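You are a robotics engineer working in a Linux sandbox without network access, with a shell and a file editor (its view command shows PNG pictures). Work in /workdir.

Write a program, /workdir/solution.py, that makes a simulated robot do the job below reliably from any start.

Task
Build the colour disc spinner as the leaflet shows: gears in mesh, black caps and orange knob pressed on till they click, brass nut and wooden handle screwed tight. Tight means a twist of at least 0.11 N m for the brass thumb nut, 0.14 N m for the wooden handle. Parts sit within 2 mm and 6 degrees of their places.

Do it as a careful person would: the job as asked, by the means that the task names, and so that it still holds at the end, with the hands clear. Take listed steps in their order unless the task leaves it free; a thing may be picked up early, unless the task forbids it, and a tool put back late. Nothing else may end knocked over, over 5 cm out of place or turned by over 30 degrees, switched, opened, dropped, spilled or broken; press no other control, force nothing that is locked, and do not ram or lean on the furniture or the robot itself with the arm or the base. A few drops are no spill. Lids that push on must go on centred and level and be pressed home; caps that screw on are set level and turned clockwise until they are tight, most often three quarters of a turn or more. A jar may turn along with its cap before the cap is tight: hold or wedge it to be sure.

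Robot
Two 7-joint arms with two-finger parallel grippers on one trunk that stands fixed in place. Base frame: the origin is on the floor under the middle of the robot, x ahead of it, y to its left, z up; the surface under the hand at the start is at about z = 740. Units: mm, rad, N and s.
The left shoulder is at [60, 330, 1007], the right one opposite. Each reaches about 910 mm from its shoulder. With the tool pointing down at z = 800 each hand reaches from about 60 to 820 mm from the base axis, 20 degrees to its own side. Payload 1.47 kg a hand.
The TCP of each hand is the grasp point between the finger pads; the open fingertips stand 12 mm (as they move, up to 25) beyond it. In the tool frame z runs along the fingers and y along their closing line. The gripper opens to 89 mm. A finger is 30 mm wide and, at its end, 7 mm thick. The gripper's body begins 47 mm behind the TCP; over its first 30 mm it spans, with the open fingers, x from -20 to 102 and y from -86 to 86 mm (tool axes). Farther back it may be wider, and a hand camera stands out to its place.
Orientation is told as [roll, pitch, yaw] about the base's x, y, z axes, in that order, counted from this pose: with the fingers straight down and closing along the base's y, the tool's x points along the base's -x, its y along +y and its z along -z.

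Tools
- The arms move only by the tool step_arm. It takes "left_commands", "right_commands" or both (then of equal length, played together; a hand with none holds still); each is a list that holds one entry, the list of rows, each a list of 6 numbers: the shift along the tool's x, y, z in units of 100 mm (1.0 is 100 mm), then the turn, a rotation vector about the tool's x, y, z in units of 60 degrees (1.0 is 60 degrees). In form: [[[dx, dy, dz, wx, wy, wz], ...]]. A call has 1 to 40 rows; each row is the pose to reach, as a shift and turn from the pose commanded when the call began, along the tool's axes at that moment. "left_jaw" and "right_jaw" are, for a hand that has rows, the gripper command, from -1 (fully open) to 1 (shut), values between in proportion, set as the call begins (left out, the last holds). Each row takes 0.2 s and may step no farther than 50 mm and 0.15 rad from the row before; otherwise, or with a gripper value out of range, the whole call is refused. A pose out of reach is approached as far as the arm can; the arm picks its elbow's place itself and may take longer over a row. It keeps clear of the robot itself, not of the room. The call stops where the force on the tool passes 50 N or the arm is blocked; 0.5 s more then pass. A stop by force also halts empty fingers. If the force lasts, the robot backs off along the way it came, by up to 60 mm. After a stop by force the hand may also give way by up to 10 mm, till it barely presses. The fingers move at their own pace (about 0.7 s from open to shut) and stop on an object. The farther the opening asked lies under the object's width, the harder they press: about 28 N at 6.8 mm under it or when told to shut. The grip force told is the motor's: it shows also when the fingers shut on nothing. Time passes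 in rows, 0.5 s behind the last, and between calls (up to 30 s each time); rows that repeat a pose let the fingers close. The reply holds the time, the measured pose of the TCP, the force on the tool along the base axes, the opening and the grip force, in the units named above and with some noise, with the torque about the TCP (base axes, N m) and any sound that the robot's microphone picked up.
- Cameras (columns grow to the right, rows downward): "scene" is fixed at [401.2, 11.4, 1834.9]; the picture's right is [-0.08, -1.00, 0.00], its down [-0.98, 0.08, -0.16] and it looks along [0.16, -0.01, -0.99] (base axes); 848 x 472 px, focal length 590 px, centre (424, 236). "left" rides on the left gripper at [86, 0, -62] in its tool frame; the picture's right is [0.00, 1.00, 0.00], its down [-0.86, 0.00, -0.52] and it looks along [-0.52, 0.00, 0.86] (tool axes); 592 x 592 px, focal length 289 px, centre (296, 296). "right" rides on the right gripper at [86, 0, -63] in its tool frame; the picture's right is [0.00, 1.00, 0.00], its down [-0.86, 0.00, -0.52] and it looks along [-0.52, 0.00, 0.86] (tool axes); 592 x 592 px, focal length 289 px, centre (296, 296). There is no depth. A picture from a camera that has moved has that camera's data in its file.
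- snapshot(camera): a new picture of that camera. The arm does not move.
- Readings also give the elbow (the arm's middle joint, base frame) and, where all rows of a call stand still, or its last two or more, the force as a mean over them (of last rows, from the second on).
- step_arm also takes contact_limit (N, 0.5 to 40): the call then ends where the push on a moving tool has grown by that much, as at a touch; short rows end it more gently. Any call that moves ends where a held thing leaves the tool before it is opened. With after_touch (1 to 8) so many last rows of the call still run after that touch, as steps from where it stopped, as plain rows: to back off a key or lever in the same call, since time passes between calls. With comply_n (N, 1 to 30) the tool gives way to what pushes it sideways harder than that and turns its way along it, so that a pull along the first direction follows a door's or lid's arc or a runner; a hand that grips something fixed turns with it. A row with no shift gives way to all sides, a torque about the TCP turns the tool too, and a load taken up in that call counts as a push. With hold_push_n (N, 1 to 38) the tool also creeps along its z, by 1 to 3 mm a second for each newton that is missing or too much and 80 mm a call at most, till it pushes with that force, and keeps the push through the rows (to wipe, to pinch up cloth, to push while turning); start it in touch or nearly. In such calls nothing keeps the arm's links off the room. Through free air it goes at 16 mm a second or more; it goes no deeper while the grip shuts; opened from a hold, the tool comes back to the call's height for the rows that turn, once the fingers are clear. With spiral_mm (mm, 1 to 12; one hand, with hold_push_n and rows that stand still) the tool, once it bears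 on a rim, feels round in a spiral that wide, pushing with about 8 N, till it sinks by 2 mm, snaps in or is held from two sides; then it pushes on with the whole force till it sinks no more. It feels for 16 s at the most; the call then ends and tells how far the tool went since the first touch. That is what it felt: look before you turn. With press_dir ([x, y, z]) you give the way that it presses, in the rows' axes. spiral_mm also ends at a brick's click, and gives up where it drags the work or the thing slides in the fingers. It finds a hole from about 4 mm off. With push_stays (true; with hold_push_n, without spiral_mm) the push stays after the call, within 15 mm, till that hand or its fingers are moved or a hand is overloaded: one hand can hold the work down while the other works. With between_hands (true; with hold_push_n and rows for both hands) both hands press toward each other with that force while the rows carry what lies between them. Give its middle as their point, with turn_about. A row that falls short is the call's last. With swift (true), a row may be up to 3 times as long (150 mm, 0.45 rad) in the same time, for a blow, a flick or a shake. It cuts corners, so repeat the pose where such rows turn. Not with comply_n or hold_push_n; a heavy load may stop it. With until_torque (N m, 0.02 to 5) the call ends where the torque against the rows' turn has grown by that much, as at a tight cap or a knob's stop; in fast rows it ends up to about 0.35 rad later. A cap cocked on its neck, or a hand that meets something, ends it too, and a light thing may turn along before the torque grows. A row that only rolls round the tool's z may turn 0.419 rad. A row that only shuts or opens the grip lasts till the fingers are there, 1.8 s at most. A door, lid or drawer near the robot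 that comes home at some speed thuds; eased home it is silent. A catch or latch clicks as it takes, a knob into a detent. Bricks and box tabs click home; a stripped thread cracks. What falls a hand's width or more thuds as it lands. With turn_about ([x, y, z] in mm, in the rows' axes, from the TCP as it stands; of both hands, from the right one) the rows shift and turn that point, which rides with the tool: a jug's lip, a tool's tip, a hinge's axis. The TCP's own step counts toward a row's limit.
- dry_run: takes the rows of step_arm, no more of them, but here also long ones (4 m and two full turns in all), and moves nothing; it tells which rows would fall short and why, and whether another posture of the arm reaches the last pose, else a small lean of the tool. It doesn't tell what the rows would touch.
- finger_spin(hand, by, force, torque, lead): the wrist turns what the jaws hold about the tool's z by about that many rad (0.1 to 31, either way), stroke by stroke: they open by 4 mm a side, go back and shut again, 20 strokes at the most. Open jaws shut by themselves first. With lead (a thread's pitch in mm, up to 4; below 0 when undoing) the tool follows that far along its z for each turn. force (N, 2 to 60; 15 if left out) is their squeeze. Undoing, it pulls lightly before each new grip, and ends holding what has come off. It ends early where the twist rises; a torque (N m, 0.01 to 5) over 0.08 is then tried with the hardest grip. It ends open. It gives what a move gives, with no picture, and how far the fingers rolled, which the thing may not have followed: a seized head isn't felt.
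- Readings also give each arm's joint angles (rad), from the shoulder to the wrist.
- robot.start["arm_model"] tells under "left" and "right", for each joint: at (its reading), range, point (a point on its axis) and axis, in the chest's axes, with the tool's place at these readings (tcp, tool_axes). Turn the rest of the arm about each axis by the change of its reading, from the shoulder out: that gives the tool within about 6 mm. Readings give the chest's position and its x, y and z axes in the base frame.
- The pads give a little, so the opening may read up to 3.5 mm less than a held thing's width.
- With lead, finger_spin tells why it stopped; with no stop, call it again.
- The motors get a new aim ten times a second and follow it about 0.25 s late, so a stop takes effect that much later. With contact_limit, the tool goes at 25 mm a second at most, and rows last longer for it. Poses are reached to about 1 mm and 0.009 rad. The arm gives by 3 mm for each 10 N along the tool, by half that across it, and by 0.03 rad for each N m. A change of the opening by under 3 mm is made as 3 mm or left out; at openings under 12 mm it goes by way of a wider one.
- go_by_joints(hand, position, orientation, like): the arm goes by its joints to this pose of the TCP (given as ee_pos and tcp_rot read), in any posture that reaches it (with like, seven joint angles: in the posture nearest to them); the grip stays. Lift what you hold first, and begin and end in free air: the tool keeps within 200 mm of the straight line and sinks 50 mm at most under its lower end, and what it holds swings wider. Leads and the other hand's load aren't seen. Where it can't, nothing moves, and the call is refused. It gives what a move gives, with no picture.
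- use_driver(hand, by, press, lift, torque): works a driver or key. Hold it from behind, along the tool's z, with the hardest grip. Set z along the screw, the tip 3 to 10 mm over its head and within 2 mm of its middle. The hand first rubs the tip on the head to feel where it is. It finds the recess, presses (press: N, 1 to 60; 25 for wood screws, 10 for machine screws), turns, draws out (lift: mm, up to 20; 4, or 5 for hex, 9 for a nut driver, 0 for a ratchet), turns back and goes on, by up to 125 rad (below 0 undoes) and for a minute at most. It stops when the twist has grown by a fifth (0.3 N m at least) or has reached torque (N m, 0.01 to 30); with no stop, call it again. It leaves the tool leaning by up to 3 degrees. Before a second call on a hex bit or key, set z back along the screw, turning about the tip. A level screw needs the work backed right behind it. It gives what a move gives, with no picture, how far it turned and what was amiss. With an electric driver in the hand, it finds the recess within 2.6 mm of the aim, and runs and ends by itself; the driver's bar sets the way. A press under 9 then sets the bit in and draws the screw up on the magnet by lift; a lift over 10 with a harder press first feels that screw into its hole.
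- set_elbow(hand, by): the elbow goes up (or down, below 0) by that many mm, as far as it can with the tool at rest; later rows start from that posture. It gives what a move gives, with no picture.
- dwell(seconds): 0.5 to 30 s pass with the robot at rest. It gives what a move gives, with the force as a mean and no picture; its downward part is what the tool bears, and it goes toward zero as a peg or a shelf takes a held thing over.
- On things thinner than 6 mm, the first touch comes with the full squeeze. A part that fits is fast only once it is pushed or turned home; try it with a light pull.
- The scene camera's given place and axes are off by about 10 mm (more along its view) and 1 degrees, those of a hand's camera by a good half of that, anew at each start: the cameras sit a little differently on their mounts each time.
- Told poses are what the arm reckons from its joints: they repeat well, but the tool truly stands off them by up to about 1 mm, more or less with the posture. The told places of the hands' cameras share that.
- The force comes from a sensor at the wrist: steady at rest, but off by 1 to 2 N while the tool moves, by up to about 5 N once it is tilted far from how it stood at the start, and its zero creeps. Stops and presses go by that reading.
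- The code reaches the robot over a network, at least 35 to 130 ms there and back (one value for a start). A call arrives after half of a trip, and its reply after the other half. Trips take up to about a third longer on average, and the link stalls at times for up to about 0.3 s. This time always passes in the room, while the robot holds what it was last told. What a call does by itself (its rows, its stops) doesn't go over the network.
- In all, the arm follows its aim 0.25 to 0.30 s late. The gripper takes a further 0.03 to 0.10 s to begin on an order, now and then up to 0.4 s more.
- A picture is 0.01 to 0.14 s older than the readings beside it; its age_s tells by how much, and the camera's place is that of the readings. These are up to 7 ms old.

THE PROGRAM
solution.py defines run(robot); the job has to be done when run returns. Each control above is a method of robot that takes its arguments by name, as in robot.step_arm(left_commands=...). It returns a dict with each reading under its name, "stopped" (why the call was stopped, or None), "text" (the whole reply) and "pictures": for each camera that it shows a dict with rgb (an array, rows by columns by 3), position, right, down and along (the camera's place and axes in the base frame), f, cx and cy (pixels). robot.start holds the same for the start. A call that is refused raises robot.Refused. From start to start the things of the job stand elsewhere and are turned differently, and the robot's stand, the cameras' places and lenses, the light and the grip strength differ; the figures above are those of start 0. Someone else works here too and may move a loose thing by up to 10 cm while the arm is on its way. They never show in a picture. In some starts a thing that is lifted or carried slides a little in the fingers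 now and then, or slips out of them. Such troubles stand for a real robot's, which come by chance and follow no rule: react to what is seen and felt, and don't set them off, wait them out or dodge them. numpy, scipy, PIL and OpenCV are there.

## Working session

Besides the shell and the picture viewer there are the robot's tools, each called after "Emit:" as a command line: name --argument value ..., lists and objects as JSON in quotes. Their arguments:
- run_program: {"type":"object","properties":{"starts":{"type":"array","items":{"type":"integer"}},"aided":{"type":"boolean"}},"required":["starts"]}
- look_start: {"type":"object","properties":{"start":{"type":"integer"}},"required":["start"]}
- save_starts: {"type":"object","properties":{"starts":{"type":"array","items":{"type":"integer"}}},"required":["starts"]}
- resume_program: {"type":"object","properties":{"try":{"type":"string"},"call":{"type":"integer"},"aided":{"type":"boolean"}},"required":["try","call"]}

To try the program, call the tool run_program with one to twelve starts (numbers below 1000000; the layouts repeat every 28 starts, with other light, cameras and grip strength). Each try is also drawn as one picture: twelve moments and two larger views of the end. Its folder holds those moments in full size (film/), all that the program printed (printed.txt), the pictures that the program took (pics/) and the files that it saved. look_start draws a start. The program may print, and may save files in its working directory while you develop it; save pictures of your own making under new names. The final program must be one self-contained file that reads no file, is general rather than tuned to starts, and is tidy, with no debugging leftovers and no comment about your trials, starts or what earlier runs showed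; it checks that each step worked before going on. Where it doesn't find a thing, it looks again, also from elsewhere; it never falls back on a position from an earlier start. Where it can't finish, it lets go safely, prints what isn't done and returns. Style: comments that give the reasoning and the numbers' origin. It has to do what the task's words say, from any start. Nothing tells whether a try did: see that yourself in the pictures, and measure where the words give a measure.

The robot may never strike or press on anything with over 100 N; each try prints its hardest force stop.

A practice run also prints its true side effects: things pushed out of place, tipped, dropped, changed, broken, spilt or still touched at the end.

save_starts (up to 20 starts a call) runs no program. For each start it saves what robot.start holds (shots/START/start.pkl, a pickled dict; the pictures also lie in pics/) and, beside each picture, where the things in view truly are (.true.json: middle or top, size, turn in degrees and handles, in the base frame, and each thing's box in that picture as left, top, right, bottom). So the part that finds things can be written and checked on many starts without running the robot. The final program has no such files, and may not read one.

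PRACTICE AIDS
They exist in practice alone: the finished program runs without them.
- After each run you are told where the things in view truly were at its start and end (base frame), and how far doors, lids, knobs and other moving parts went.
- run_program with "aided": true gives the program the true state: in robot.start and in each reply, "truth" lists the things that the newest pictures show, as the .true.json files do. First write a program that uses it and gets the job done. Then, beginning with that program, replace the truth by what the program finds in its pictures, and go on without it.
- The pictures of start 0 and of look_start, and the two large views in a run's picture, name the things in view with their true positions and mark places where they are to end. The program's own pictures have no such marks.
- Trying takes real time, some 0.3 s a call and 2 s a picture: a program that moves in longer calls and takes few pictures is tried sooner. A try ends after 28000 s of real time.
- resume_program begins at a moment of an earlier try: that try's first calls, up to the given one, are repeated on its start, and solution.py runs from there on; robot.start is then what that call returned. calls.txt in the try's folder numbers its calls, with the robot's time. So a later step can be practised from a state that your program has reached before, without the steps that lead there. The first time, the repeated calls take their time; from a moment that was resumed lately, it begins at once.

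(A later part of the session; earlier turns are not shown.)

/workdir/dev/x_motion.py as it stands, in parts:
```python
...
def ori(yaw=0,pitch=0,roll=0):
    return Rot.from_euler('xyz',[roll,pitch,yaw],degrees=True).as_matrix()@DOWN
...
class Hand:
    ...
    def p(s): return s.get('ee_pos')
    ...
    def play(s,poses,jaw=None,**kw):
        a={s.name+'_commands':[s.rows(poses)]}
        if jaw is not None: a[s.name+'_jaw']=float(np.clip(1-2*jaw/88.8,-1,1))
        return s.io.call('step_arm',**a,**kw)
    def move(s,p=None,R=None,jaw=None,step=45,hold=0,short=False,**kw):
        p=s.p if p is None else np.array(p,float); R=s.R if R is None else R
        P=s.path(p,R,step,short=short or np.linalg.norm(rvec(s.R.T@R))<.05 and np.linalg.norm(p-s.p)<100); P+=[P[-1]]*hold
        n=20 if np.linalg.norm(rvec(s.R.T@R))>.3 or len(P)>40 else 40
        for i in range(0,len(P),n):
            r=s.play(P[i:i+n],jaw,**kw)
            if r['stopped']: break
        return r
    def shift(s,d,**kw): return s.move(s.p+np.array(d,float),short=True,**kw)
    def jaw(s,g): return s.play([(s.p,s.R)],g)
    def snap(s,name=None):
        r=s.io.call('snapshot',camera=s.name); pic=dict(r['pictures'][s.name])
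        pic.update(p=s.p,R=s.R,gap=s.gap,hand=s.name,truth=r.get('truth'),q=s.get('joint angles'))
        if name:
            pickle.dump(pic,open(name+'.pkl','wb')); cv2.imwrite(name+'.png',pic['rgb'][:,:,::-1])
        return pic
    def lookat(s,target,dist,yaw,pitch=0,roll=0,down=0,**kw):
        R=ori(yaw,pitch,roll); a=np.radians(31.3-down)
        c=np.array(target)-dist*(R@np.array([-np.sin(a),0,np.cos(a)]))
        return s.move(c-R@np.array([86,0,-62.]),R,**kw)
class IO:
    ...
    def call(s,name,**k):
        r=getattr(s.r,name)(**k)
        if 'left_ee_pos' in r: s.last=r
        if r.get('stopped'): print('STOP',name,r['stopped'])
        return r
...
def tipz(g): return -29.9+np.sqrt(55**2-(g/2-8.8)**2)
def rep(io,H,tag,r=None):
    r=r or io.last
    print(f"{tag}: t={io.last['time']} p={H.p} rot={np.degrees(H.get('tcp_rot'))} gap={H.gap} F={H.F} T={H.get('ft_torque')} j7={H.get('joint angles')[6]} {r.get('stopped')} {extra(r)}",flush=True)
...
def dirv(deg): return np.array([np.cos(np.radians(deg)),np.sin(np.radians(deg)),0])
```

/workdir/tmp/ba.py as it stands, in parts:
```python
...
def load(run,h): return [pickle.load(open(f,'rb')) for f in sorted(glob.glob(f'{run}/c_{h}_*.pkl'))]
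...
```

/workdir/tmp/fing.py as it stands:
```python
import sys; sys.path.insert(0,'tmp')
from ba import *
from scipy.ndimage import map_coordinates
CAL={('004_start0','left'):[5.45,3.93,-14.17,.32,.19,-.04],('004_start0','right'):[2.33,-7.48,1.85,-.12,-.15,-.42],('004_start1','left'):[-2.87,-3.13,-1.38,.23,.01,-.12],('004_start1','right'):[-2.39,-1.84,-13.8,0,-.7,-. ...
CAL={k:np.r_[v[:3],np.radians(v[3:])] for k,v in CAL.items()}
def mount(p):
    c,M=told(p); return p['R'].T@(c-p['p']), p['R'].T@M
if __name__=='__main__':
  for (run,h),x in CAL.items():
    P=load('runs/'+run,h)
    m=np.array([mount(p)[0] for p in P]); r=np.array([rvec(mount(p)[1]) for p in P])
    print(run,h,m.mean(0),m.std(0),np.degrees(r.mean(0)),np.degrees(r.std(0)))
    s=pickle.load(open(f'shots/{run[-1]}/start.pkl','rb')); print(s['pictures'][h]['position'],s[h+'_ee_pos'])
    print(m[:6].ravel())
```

```bash
cd /workdir; ls; ls dev tmp; cat dev/x_motion.py
```

```text
dev
pics
runs
shots
solution.py
start0
tmp
dev:
lib0.py
sheet.py
x_motion.py

tmp:
a.png
b.png
ba.py
ba2.py
cams.py
crop.py
fing.py
fing2.py
fing3.py
fingfit.pkl
kin.py
kin2.py
s.png
s2.png
tab.py
tri.py
import numpy as np, time, os, pickle, cv2
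from scipy.spatial.transform import Rotation as Rot
DOWN=np.diag([-1.,1.,-1.])
UP=np.array([0,0,1.])
def rotv(v): return cv2.Rodrigues(np.asarray(v,float))[0]
def rvec(R): return Rot.from_matrix(R).as_rotvec()
def unit(v): v=np.asarray(v,float); return v/np.linalg.norm(v)
def wrap(a,p=2*np.pi): return (a+p/2)%p-p/2
def ori(yaw=0,pitch=0,roll=0):
    return Rot.from_euler('xyz',[roll,pitch,yaw],degrees=True).as_matrix()@DOWN
def swing_twist(R):
    ax=np.cross(-UP,R[:,2]); n=np.linalg.norm(ax)
    sw=ax/max(n,1e-12)*np.arctan2(n,-R[2,2])
    Q=rotv(-sw)@R@DOWN
    return sw,np.arctan2(Q[1,0],Q[0,0])
class Hand:
    def __init__(s,io,name):
        s.io=io;s.name=name;s.side=1 if name=='left' else -1
        s.shoulder=np.array([60,330*s.side,1007.])
    def get(s,k): return np.array(s.io.last[f'{s.name}_{k}'],float)
    @property
    def p(s): return s.get('ee_pos')
    @property
    def R(s): return Rot.from_euler('xyz',s.get('tcp_rot')).as_matrix()@DOWN
    @property
    def gap(s): return float(s.get('finger_gap'))
    @property
    def F(s): return s.get('contact_force')
    def az(s,p): return np.arctan2(p[1]-s.shoulder[1],p[0]-s.shoulder[0])
    def path(s,p,R,step=45,astep=.14,short=False):
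        p0,Ra=s.p,s.R
        s0,y0=swing_twist(Ra);s1,y1=swing_twist(R)
        if short: y1=y0+wrap(y1-y0)
        else:
            g=s.az(p0)+np.pi+s.side*s.get('joint angles')[6]
            y0=g+wrap(y0-g); g=s.az(p)+np.pi; y1=g+wrap(y1-g)
        n=int(max(1,np.ceil(np.linalg.norm(p-p0)/step),np.ceil((abs(y1-y0)+np.linalg.norm(s1-s0))/astep)))
        return [(p0+(p-p0)*t,rotv(s0+(s1-s0)*t)@rotv(UP*(y0+(y1-y0)*t))@DOWN) for t in np.arange(1,n+1)/n]
    def rows(s,poses):
        p0,Ra=s.p,s.R
        return [[float(v) for v in np.r_[Ra.T@(p-p0)/100,rvec(Ra.T@R)/(np.pi/3)]] for p,R in poses]
    def play(s,poses,jaw=None,**kw):
        a={s.name+'_commands':[s.rows(poses)]}
        if jaw is not None: a[s.name+'_jaw']=float(np.clip(1-2*jaw/88.8,-1,1))
        return s.io.call('step_arm',**a,**kw)
    def move(s,p=None,R=None,jaw=None,step=45,hold=0,short=False,**kw):
        p=s.p if p is None else np.array(p,float); R=s.R if R is None else R
        P=s.path(p,R,step,short=short or np.linalg.norm(rvec(s.R.T@R))<.05 and np.linalg.norm(p-s.p)<100); P+=[P[-1]]*hold
        n=20 if np.linalg.norm(rvec(s.R.T@R))>.3 or len(P)>40 else 40
        for i in range(0,len(P),n):
            r=s.play(P[i:i+n],jaw,**kw)
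            if r['stopped']: break
        return r
    def shift(s,d,**kw): return s.move(s.p+np.array(d,float),short=True,**kw)
    def jaw(s,g): return s.play([(s.p,s.R)],g)
    def snap(s,name=None):
        r=s.io.call('snapshot',camera=s.name); pic=dict(r['pictures'][s.name])
        pic.update(p=s.p,R=s.R,gap=s.gap,hand=s.name,truth=r.get('truth'),q=s.get('joint angles'))
        if name:
            pickle.dump(pic,open(name+'.pkl','wb')); cv2.imwrite(name+'.png',pic['rgb'][:,:,::-1])
        return pic
    def lookat(s,target,dist,yaw,pitch=0,roll=0,down=0,**kw):
        R=ori(yaw,pitch,roll); a=np.radians(31.3-down)
        c=np.array(target)-dist*(R@np.array([-np.sin(a),0,np.cos(a)]))
        return s.move(c-R@np.array([86,0,-62.]),R,**kw)
class IO:
    def __init__(s,robot): s.r=robot;s.last=robot.start;s.t0=time.time()
    def call(s,name,**k):
        r=getattr(s.r,name)(**k)
        if 'left_ee_pos' in r: s.last=r
        if r.get('stopped'): print('STOP',name,r['stopped'])
        return r
    def scene(s,name):
        r=s.call('snapshot',camera='scene'); cv2.imwrite(name+'.png',r['pictures']['scene']['rgb'][:,:,::-1]); return r
def T(r,name):
    return [x for x in r['truth'] if x['name']==name]
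def extra(r):
    return [l for l in r['text'].split('\n') if not l.startswith(('left_','right_','chest','time')) and 'joints allow' not in l]
np.set_printoptions(precision=2,suppress=True,linewidth=200)
def tipz(g): return -29.9+np.sqrt(55**2-(g/2-8.8)**2)
def rep(io,H,tag,r=None):
    r=r or io.last
    print(f"{tag}: t={io.last['time']} p={H.p} rot={np.degrees(H.get('tcp_rot'))} gap={H.gap} F={H.F} T={H.get('ft_torque')} j7={H.get('joint angles')[6]} {r.get('stopped')} {extra(r)}",flush=True)
def truth(io,name,cam='scene'):
    r=io.call('snapshot',camera=cam); return [(t['centre'],t['yaw'],t['tilt'],t['foot_top_z']) for t in T(r,name)]
def dirv(deg): return np.array([np.cos(np.radians(deg)),np.sin(np.radians(deg)),0])
```

```bash
cd /workdir; cat dev/sheet.py; cat tmp/crop.py; cat tmp/fing3.py; ls runs; ls runs/006_start0; ls runs/005_start0
```

```text
import sys
from PIL import Image, ImageDraw
def sheet(files,out,cols=3,size=None,rot=True):
    ims=[Image.open(f).convert('RGB') for f in files]
    ims=[m.rotate(180) if rot and m.size[0]==m.size[1] else m for m in ims]
    if size: ims=[m.resize((size,int(size*m.size[1]/m.size[0])),Image.LANCZOS) for m in ims]
    w=max(m.size[0] for m in ims);h=max(m.size[1] for m in ims)
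    rows=(len(ims)+cols-1)//cols
    W=Image.new('RGB',(w*cols,h*rows))
    for i,m in enumerate(ims):
        W.paste(m,((i%cols)*w,(i//cols)*h)); ImageDraw.Draw(W).text(((i%cols)*w+3,(i//cols)*h+3),files[i].split('/')[-1],fill=(0,255,255))
    W.save(out)
if __name__=='__main__':
    a=sys.argv
    sheet(a[3:],'/workdir/tmp/s.png',int(a[1]),int(a[2]) or None)
import sys; sys.path.insert(0,'tmp')
from PIL import Image
import numpy as np
names=sys.argv[2:];run=sys.argv[1]
W=Image.new('RGB',(450*4,450*((len(names)+3)//4)))
for i,n in enumerate(names):
    n,*s=n.split(':');s=int(s[0]) if s else 75
    im=Image.open(f'{run}/{n}.png').rotate(180).crop((296-s,296-s,296+s,296+s)).resize((450,450),Image.BICUBIC)
    W.paste(Image.fromarray((255*(np.array(im)/255.)**.75).astype('u1')),((i%4)*450,(i//4)*450))
W.save('tmp/s.png')
import sys; sys.path.insert(0,'tmp')
from fing import *
M0=np.array([[0,1,0],[-np.cos(np.radians(31.25)),0,-np.sin(np.radians(31.25))],[-np.sin(np.radians(31.25)),0,np.cos(np.radians(31.25))]]).T
C0=np.array([86,0,-62.5])
def proj(X,m):
    d=(X-C0-m[:3])@(M0@rotv(m[3:6])); return d[:,:2]/d[:,2:]*289.2+295.5
def tipz(g): return -30.67+np.sqrt(55**2-(g/2-8.8)**2)
def lines(g,gap,tip):
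    P=[];Tn=[];O=[];I=[]
    for s in(1,-1):
        y=gap/2+g[0]
        for k,(a,b,o,n) in enumerate([([g[1],y,tip-30],[g[1],y,tip-7],[-1,-1,0],24),([-8,y,tip+g[2]],[8,y,tip+g[2]],[0,-1,1],16),([g[3],y+g[4],tip-13],[g[3],y+g[4],tip-6],[1,1,0],10),([14,y+3,tip+g[5]],[14,y+5.3,tip+g[5]],[1,0,1],6)]):
            if gap<50 and k in(2,): continue
            a=np.array(a)*[1,s,1];b=np.array(b)*[1,s,1]
            for t in np.linspace(0,1,n): P.append(a+(b-a)*t);Tn.append(unit(b-a));O.append(np.array(o)*[1,s,1]);I.append(k)
    return np.array(P),np.array(Tn),np.array(O,float),np.array(I)
def measure(G,P,Tn,O,m,reach):
    u=proj(P,m);t=proj(P+Tn*.1,m)-u;t/=np.linalg.norm(t,axis=1)[:,None];n=t[:,::-1]*[1,-1]
    n*=np.sign(((proj(P+O*.1,m)-u)*n).sum(1))[:,None]
    s=np.arange(-reach-1.5,reach+1.51,.5);q=u[:,None]+n[:,None]*s[None,:,None]
    v=map_coordinates(G,[q[...,1],q[...,0]],order=1,mode='nearest');d=v[:,2:]-v[:,:-2];k=d[:,2:-2].argmax(1)+2
    w=np.maximum(np.array([d[np.arange(len(d)),k+j] for j in range(-2,3)]).T-.5*d.max(1)[:,None],1e-6)
    return u+n*(s[1:-1][k]+(w*np.arange(-1,1.1,.5)).sum(1)/w.sum(1))[:,None],n,d.max(1)
D=[]
xf=pickle.load(open('tmp/fingfit.pkl','rb'))
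for i,((run,h),x) in enumerate(CAL.items()):
    D.append((xf[11+6*i:17+6*i],[pickle.load(open(f'runs/{run}/f_{h}_{g}.pkl','rb')) for g in('88','60','40','25','10')]))
gray=lambda p:cv2.GaussianBlur(cv2.cvtColor(p['rgb'],cv2.COLOR_RGB2GRAY).astype('f4'),(0,0),.8)
x0=np.r_[0,-15,0,16,7,.6,np.zeros(5),np.concatenate([d[0] for d in D]),np.zeros(4)]
sig=np.r_[1,3,1,1e-3,2,3,[1e-3]*5,np.tile([1.,.5,1.,.001,.001,.001],4),[.3]*4]
x=x0.copy()
for reach in(3,2,2):
    obs=[]
    for i,(m,ps) in enumerate(D):
        for j,p in enumerate(ps):
            obs.append((i,j,p['gap'],*measure(gray(p),*lines(x,p['gap'],tipz(p['gap']))[:3],x[11+6*i:17+6*i],reach)))
    def f(d):
        y=x0+d
        return np.concatenate([((proj(lines(y,gap,tipz(gap))[0],y[11+6*i:17+6*i])-u)*n).sum(1)+y[35+i] for i,j,gap,u,n,s in obs])
    d,sd=gn(f,x-x0,sig,(.4,),2);x=x0+d
    print(np.median(abs(f(d))),x[:11],x[35:])
for sel in([0],[0,3],[0,1,3],[0,1,2,3,4]):
  print(sel)
  for i,(m,ps) in enumerate(D):
    m0=x[11+6*i:17+6*i];y=np.r_[m0,0]
    for reach in(2,2):
        obs=[(lines(x,ps[j]['gap'],tipz(ps[j]['gap']))[0],*measure(gray(ps[j]),*lines(x,ps[j]['gap'],tipz(ps[j]['gap']))[:3],y,reach)) for j in sel]
        f=lambda y:np.concatenate([((proj(P,y)-u)*n).sum(1)+y[6] for P,u,n,s in obs])
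        y,sd=gn(f,y,np.r_[10,10,10,.01,.01,.01,.15],(.4,),4)
    print(y[:3]-m0[:3],np.degrees(y[3:6]-m0[3:]),y[6:],np.degrees(sd[3:6]),np.median(abs(f(y))).round(2),m0[:3],np.degrees(m0[3:]))
003_start0
004_start0
004_start1
005_start0
006_start0
006_start1
006_start10
006_start11
006_start2
006_start3
006_start4
006_start5
006_start6
006_start7
006_start8
006_start9
007_start12
007_start13
007_start14
007_start15
007_start16
007_start17
007_start18
007_start19
007_start20
007_start21
007_start22
007_start23
008_start24
008_start25
008_start26
008_start27
calls.txt
film
film.png
pics
printed.txt
s_left_0.pkl
s_left_1.pkl
s_left_1.png
s_left_2.pkl
s_left_2.png
s_left_3.pkl
s_left_3.png
s_left_4.pkl
s_left_4.png
s_left_5.pkl
s_left_5.png
s_right_0.pkl
s_right_1.pkl
s_right_1.png
s_right_2.pkl
s_right_2.png
s_right_3.pkl
s_right_3.png
s_right_4.pkl
s_right_4.png
s_right_5.pkl
s_right_5.png
solution.py
b0.pkl
b0.png
b1.pkl
b1.png
b2.pkl
b2.png
b3.pkl
b3.png
b4.pkl
b4.png
b5.pkl
b5.png
calls.txt
cap0.pkl
cap0.png
cap1.pkl
cap1.png
disc0.pkl
disc0.png
disc1.pkl
disc1.png
film
film.png
green0.pkl
green0.png
green1.pkl
green1.png
handle0.pkl
handle0.png
handle1.pkl
handle1.png
knob0.pkl
knob0.png
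knob1.pkl
knob1.png
lift.pkl
lift.png
nut0.pkl
nut0.png
nut1.pkl
nut1.png
over.pkl
over.png
pics
printed.txt
red0.pkl
red0.png
red1.pkl
red1.png
short0.pkl
short0.png
short1.pkl
short1.png
solution.py
yellow0.pkl
yellow0.png
yellow1.pkl
yellow1.png
```

```bash
cd /workdir; python3 dev/sheet.py 3 500 runs/006_start0/s_left_{1,2,3}.png runs/006_start0/s_right_{1,2,3}.png; ls start0/pics; python3 -c "
import json;d=json.load(open('shots/0/pics/000_scene.true.json'))
print(json.dumps(d)[:5000])" ; ls shots/0/pics
```

```text
000_left.json
000_left.png
000_right.json
000_right.png
000_scene.json
000_scene.png
{"time_s": 0.0, "things": [{"name": "spinner base", "centre": [651.0, -46.0, 793.0], "size": [290.0, 120.0, 106.0], "yaw": 40.0, "tilt": 0, "foot_top_z": [740.0, 846.0], "box": [361, 117, 517, 270]}, {"name": "short white spacer", "centre": [597.0, 342.0, 761.0], "size": [20.0, 19.0, 10.0], "yaw": -60.0, "tilt": 0, "foot_top_z": [756.0, 766.0], "box": [222, 233, 235, 245]}, {"name": "short white spacer", "centre": [568.0, 200.0, 745.0], "size": [20.0, 19.0, 10.0], "yaw": 140.0, "tilt": 0, "foot_top_z": [740.0, 750.0], "box": [303, 243, 315, 251]}, {"name": "tall grey spacer", "centre": [520.0, 277.0, 750.0], "size": [20.0, 19.0, 20.0], "yaw": 112.0, "tilt": 90, "foot_top_z": [737.0, 762.0]}, {"name": "yellow double gear", "centre": [758.0, 203.0, 771.0], "size": [77.0, 77.0, 30.0], "yaw": -66.0, "tilt": 0, "foot_top_z": [756.0, 786.0], "box": [279, 127, 321, 168]}, {"name": "green pinion", "centre": [649.0, 213.0, 787.0], "size": [40.0, 40.0, 62.0], "yaw": 38.0, "tilt": 0, "foot_top_z": [756.0, 818.0], "box": [285, 192, 310, 216]}, {"name": "red crank gear", "centre": [705.0, 328.0, 767.0], "size": [95.0, 95.0, 22.0], "yaw": -5.0, "tilt": 0, "foot_top_z": [756.0, 778.0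], "box": [207, 155, 260, 206]}, {"name": "rainbow disc", "centre": [720.0, -298.0, 763.0], "size": [110.0, 110.0, 14.0], "yaw": -90.0, "tilt": 0, "foot_top_z": [756.0, 770.0], "box": [539, 117, 598, 174]}, {"name": "black axle cap", "centre": [529.0, -362.0, 749.0], "size": [18.0, 18.0, 14.0], "yaw": -76.0, "tilt": 90, "foot_top_z": [738.0, 760.0], "box": [609, 239, 621, 249]}, {"name": "black axle cap", "centre": [556.0, -410.0, 749.0], "size": [18.0, 18.0, 14.0], "yaw": -89.0, "tilt": 89, "foot_top_z": [740.0, 758.0], "box": [633, 222, 644, 231]}, {"name": "orange crank knob", "centre": [734.0, -466.0, 748.0], "size": [16.0, 16.0, 30.0], "yaw": 103.0, "tilt": 90, "foot_top_z": [737.0, 759.0], "box": [648, 124, 661, 142]}, {"name": "brass thumb nut", "centre": [646.0, -437.0, 763.0], "size": [26.0, 25.0, 15.0], "yaw": 16.0, "tilt": 0, "foot_top_z": [756.0, 771.0], "box": [640, 169, 656, 184]}, {"name": "wooden handle", "centre": [751.0, -392.0, 769.0], "size": [26.0, 25.0, 75.0], "yaw": 60.0, "tilt": 90, "foot_top_z": [756.0, 781.0], "box": [603, 104, 631, 145]}, {"name": "gear parts board", "centre": [695.0, 270.0, 748.0], "size": [230.0, 220.0, 16.0], "yaw": -93.0, "tilt": 0, "foot_top_z": [740.0, 756.0], "box": [203, 125, 331, 246]}, {"name": "disc parts board", "centre": [680.0, -338.0, 748.0], "size": [230.0, 220.0, 16.0], "yaw": -90.0, "tilt": 0, "foot_top_z": [740.0, 756.0], "box": [523, 104, 661, 229]}]}
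000_left.json
000_left.png
000_left.true.json
000_right.json
000_right.png
000_right.true.json
000_scene.json
000_scene.png
000_scene.true.json
```

View /workdir/tmp/s.png

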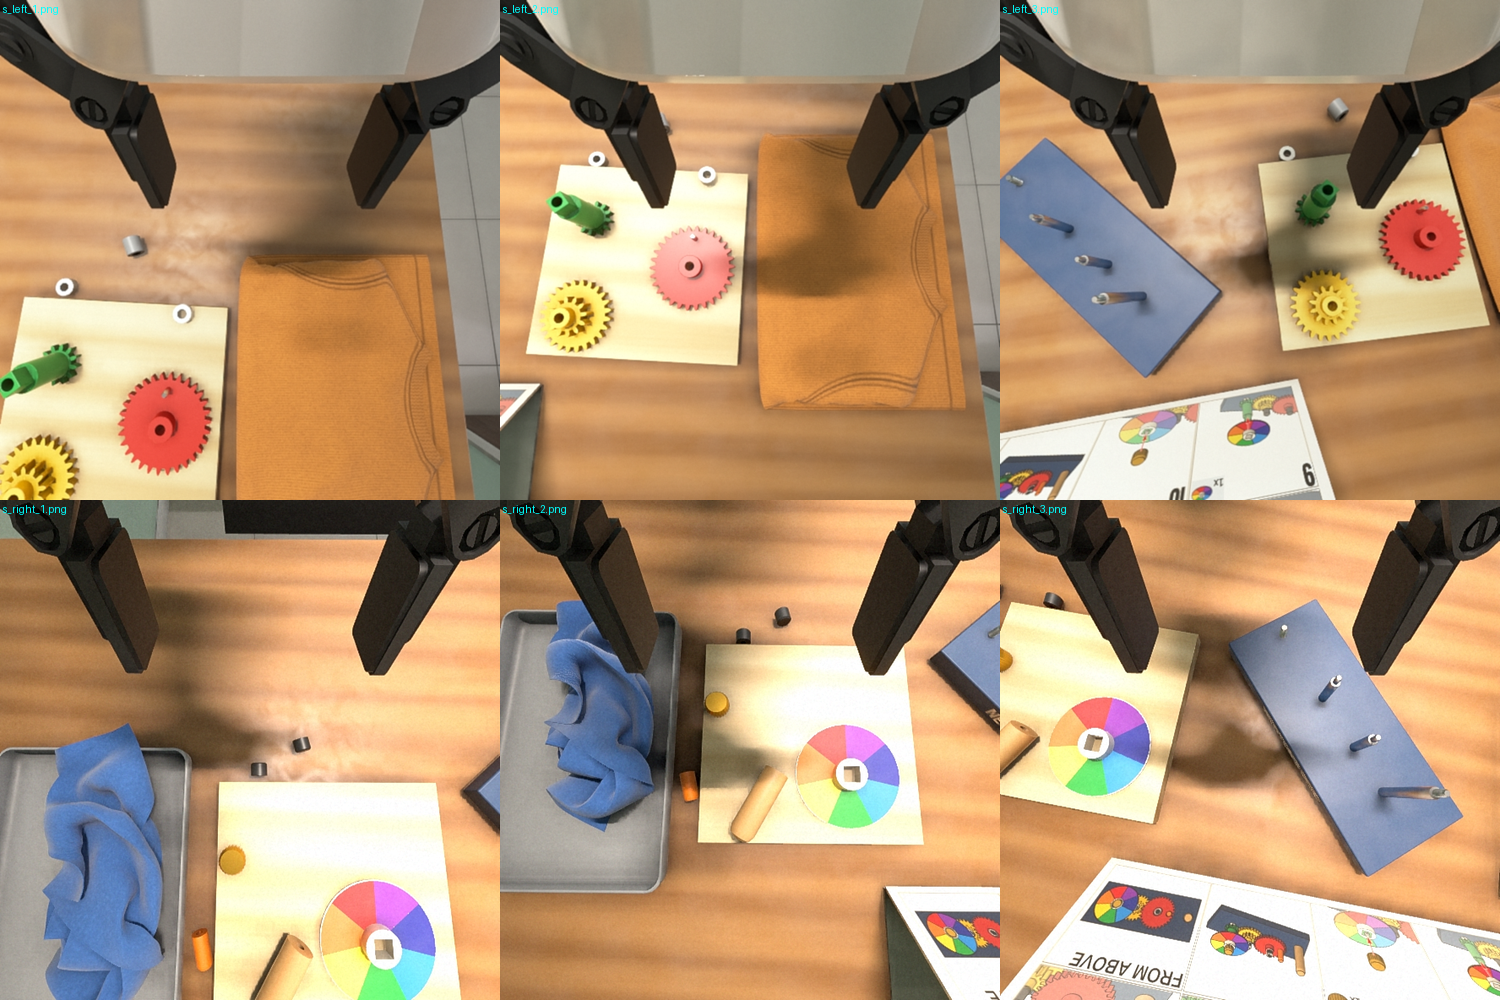

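View /workdir/start0/pics/000_scene.png

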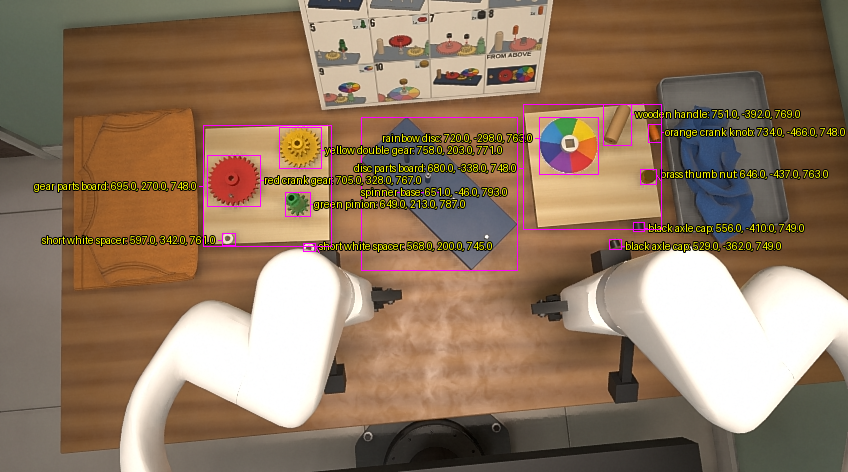

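```bash
cd /workdir; sed -n '/^def run/,$p' runs/005_start0/solution.py; head -20 runs/005_start0/calls.txt | cut -c1-150; python3 tmp/crop.py runs/005_start0 yellow0:110 yellow1:110 green0:100 green1:100 red0:130 red1:130 disc0:130 disc1:130 handle0:100 nut1:50 cap0:50 knob0:50
```

```text
def run(robot):
    io=IO(robot); L=Hand(io,'left'); R=Hand(io,'right')
    t=T(robot.start,'spinner base')[0]; b=np.array(t['centre']); ya=t['yaw']
    L.move([300,450,1000],ori(90))
    g=b-3.5*dirv(ya)
    R.move([g[0],g[1],900],ori(ya+90+180)); rep(io,R,'over')
    R.snap('over')
    R.move([g[0],g[1],775+tipz(72)],step=20); rep(io,R,'down')
    R.jaw(0); rep(io,R,'grip')
    R.shift([0,0,30],step=10,hold=3); rep(io,R,'lift'); R.snap('lift')
    print(truth(io,'spinner base'))
    R.move([370,g[1],R.p[2]],short=True,step=25); rep(io,R,'moved')
    R.move([370,-3.5,R.p[2]],ori(90+90+180),step=25,short=True); rep(io,R,'turned')
    r=R.shift([0,0,-40],contact_limit=6); rep(io,R,'set',r)
    R.jaw(88.8); R.shift([0,0,120]); rep(io,R,'free')
    print(truth(io,'spinner base'))
    i=0
    for (tg,d,yaw,pitch) in [([370,-100,770],130,-100,-20),([370,-10,790],130,-90,-25),([370,70,810],140,-120,-25),([370,0,790],200,30,0),([370,0,790],200,180,0),([370,-30,790],200,-60,10)]:
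        R.lookat(tg,d+40,yaw,pitch); R.snap(f'b{i}'); i+=1
        R.shift([0,0,50])
    R.move([450,-300,950],ori(-40))
    for nm in ('rainbow disc','brass thumb nut','wooden handle','orange crank knob','black axle cap'):
        c=np.array(T(robot.start,nm)[0]['centre'])
        for k,yaw in enumerate((-30,-80)):
            R.lookat(c,150,yaw,0); R.snap(f'{nm.split()[-1]}{k}')
    R.move([300,-450,1000],ori(-90))
    L.move([500,300,950],ori(40))
    S=io.call('snapshot',camera='scene')
    for nm in ('yellow double gear','green pinion','red crank gear','short white spacer'):
        c=np.array(T(S,nm)[0]['centre'])
        for k,yaw in enumerate((20,60)):
            L.lookat(c+[0,0,15],165,yaw,0); L.snap(f'{nm.split()[0]}{k}')
    L.move([300,450,1000],ori(90))
1 3.8 s step_arm
2 6.1 s step_arm
3 6.1 s snapshot
4 8.0 s step_arm
5 9.8 s step_arm
6 11.6 s step_arm
7 11.6 s snapshot
8 11.7 s snapshot
9 14.9 s step_arm
10 16.9 s step_arm
11 19.1 s step_arm
12 20.1 s step_arm
13 21.4 s step_arm
14 21.4 s snapshot
15 25.0 s step_arm
16 25.1 s snapshot
17 26.1 s step_arm
18 27.5 s step_arm
19 27.5 s snapshot
20 28.6 s step_arm
```

View /workdir/tmp/s.png

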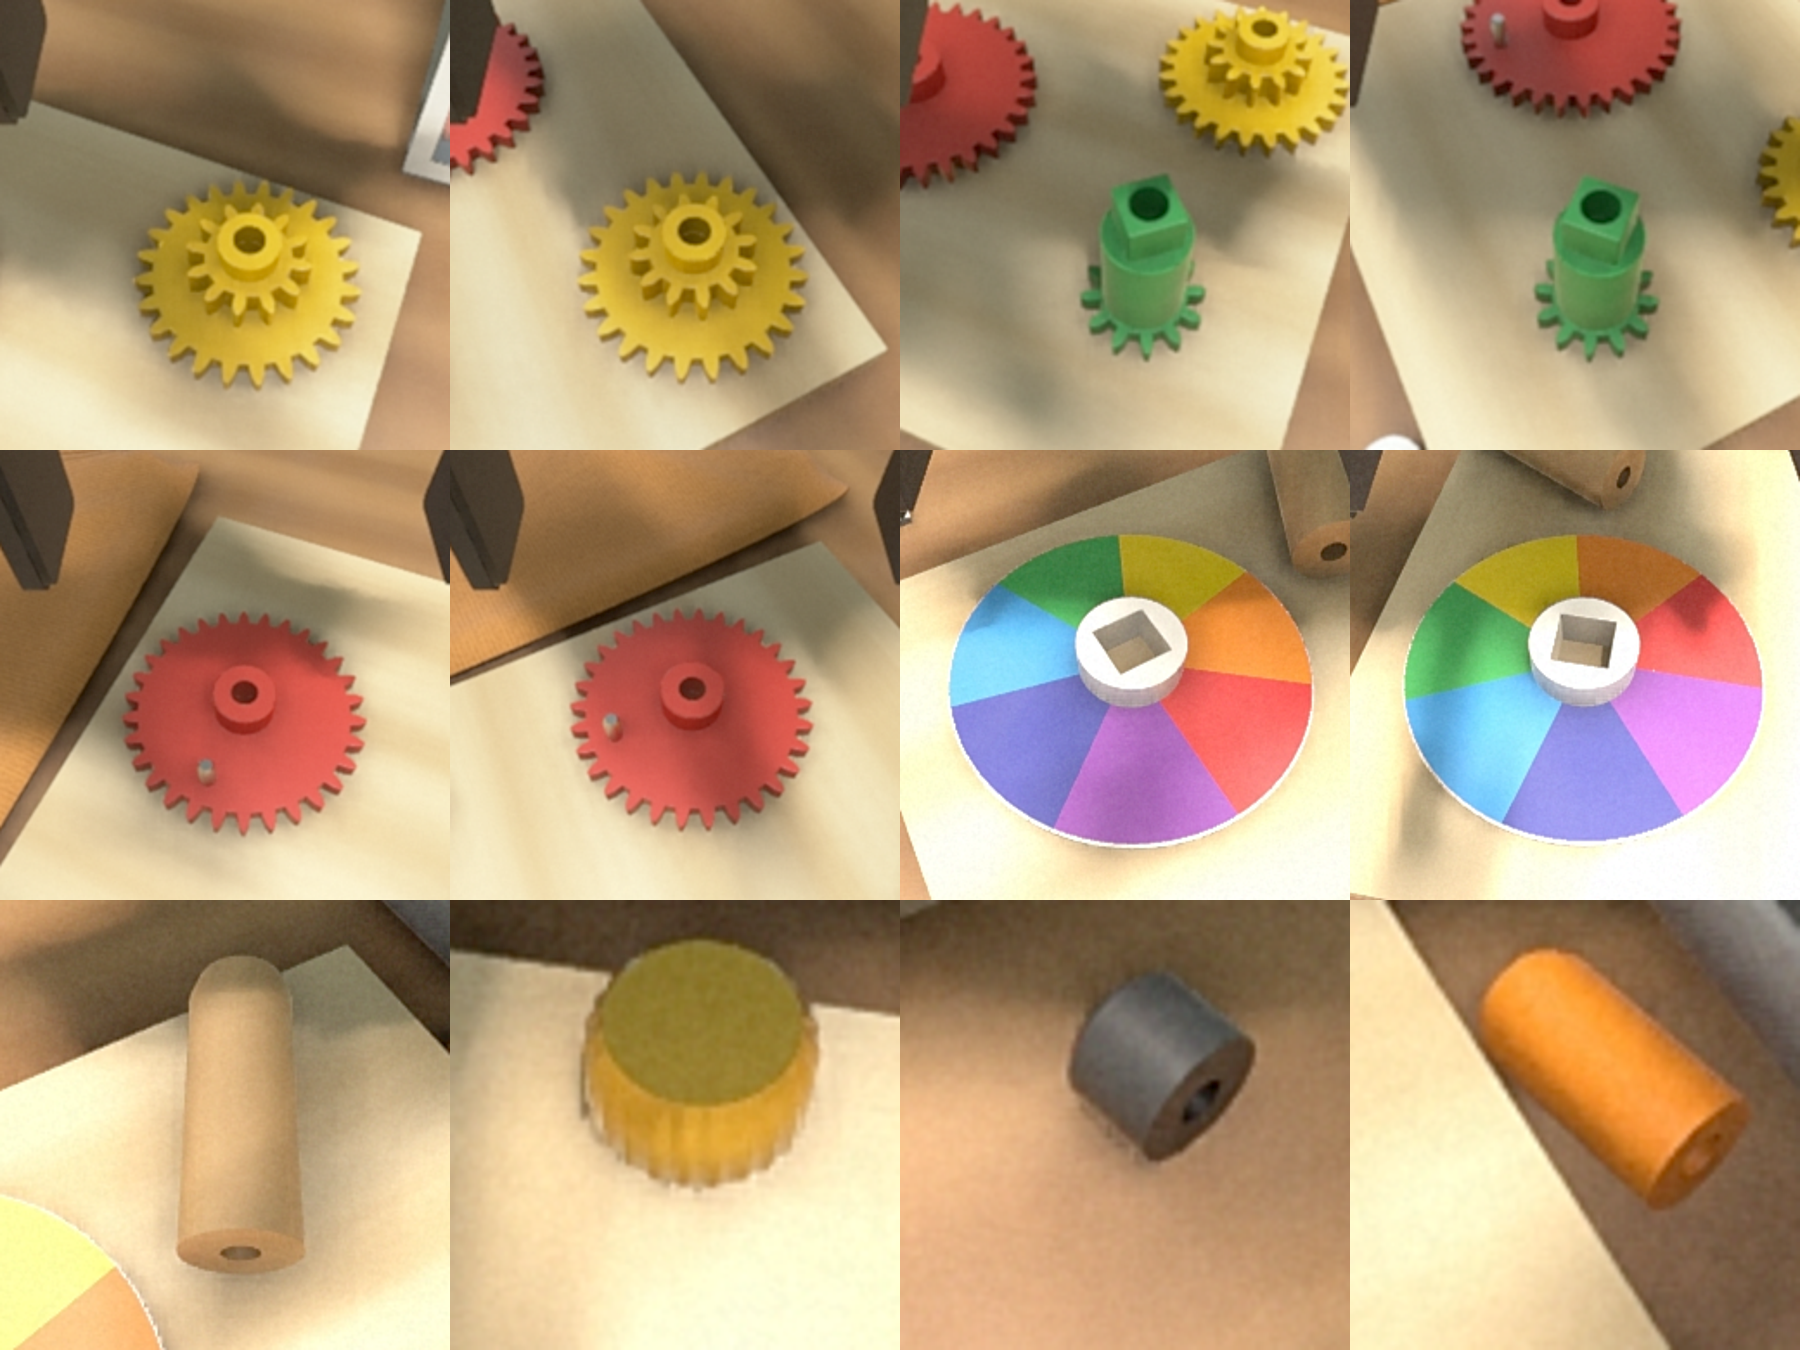

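```bash
cd /workdir; cat > dev/x_more.py <<'EOF'
def tr(io,cam='scene'):
    r=io.call('snapshot',camera=cam); return r['truth']
def one(io,name,near=None,cam='scene'):
    ts=[t for t in tr(io,cam) if name in t['name']]
    if not ts: print('unseen',name); return None
    if near is not None: ts.sort(key=lambda t:np.linalg.norm(np.array(t['centre'])-near))
    t=ts[0]; print('   ',t['name'],t['centre'],t['yaw'],t['tilt'],t['foot_top_z']); return t
def pick(io,H,xy,ztip,w,yaw,pre=None):
    R=ori(yaw)
    H.move([xy[0],xy[1],900],R,jaw=pre or w+22)
    H.move([xy[0],xy[1],ztip+tipz(w)],R,step=25,hold=1)
    H.jaw(0); rep(io,H,'grip')
    H.move([xy[0],xy[1],900],R,step=30)
EOF
cat dev/x_motion.py dev/x_more.py > solution.py; cat >> solution.py <<'EOF'
def run(robot):
    io=IO(robot); L=Hand(io,'left'); R=Hand(io,'right')
    R.move([300,-450,1000],ori(-90))
    B=one(io,'spinner base'); b=np.array(B['centre']); u=dirv(B['yaw'])
    A=[b+u*d for d in(-35,28,82)]
    for k,(near,ax,off) in enumerate((([597,342,760],1,0),([568,200,745],2,1.5))):
        t=one(io,'white spacer',near)
        pick(io,L,t['centre'],t['foot_top_z'][0]+2,20,0 if k else 20)
        t=one(io,'white spacer',L.p,'left'); print('in hand',np.array(t['centre'])-L.p)
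        top=(813,813,846)[ax]
        L.move([A[ax][0]+off,A[ax][1],900],ori(0))
        L.move([A[ax][0]+off,A[ax][1],top+4+2+tipz(20)],ori(0),hold=2); L.snap(f'sp{k}'); rep(io,L,'above')
        r=L.shift([0,0,-30],contact_limit=3); rep(io,L,'down',r)
        if r['stopped']:
            r=L.play([(L.p,L.R)]*3,hold_push_n=6,spiral_mm=3); rep(io,L,'spiral',r)
        L.snap(f'sp{k}b')
        r=L.shift([0,0,-10],contact_limit=5); rep(io,L,'down2',r)
        L.jaw(32); rep(io,L,'open'); L.snap(f'sp{k}c')
        one(io,'white spacer',L.p,'left')
        L.move([L.p[0],L.p[1],900]); L.move([400,300,950])
    # tip
    t=one(io,'grey spacer'); c=np.array(t['centre'])
    L.lookat(c,150,0); L.snap('grey0')
    for yw in (t['yaw'],):
        print('yaw',yw)
    t=one(io,'yellow'); pick(io,L,t['centre'],t['foot_top_z'][1]-8,20,0)
    t=one(io,'yellow',None,'left'); print('in hand',np.array(t['centre'])-L.p)
    L.move([A[1][0],A[1][1],900],ori(0))
    L.move([A[1][0],A[1][1],813+4+22+tipz(20)],ori(0),hold=2); L.snap('ye'); rep(io,L,'above')
    r=L.shift([0,0,-30],contact_limit=3); rep(io,L,'down',r)
    if r['stopped']:
        r=L.play([(L.p,L.R)]*3,hold_push_n=6,spiral_mm=3); rep(io,L,'spiral',r)
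    r=L.shift([0,0,-50],contact_limit=6); rep(io,L,'down2',r)
    L.jaw(32); L.snap('yeb'); one(io,'yellow',None,'left')
    L.move([L.p[0],L.p[1],900]); L.move([400,300,950])
EOF
```

```text
(no output)
```

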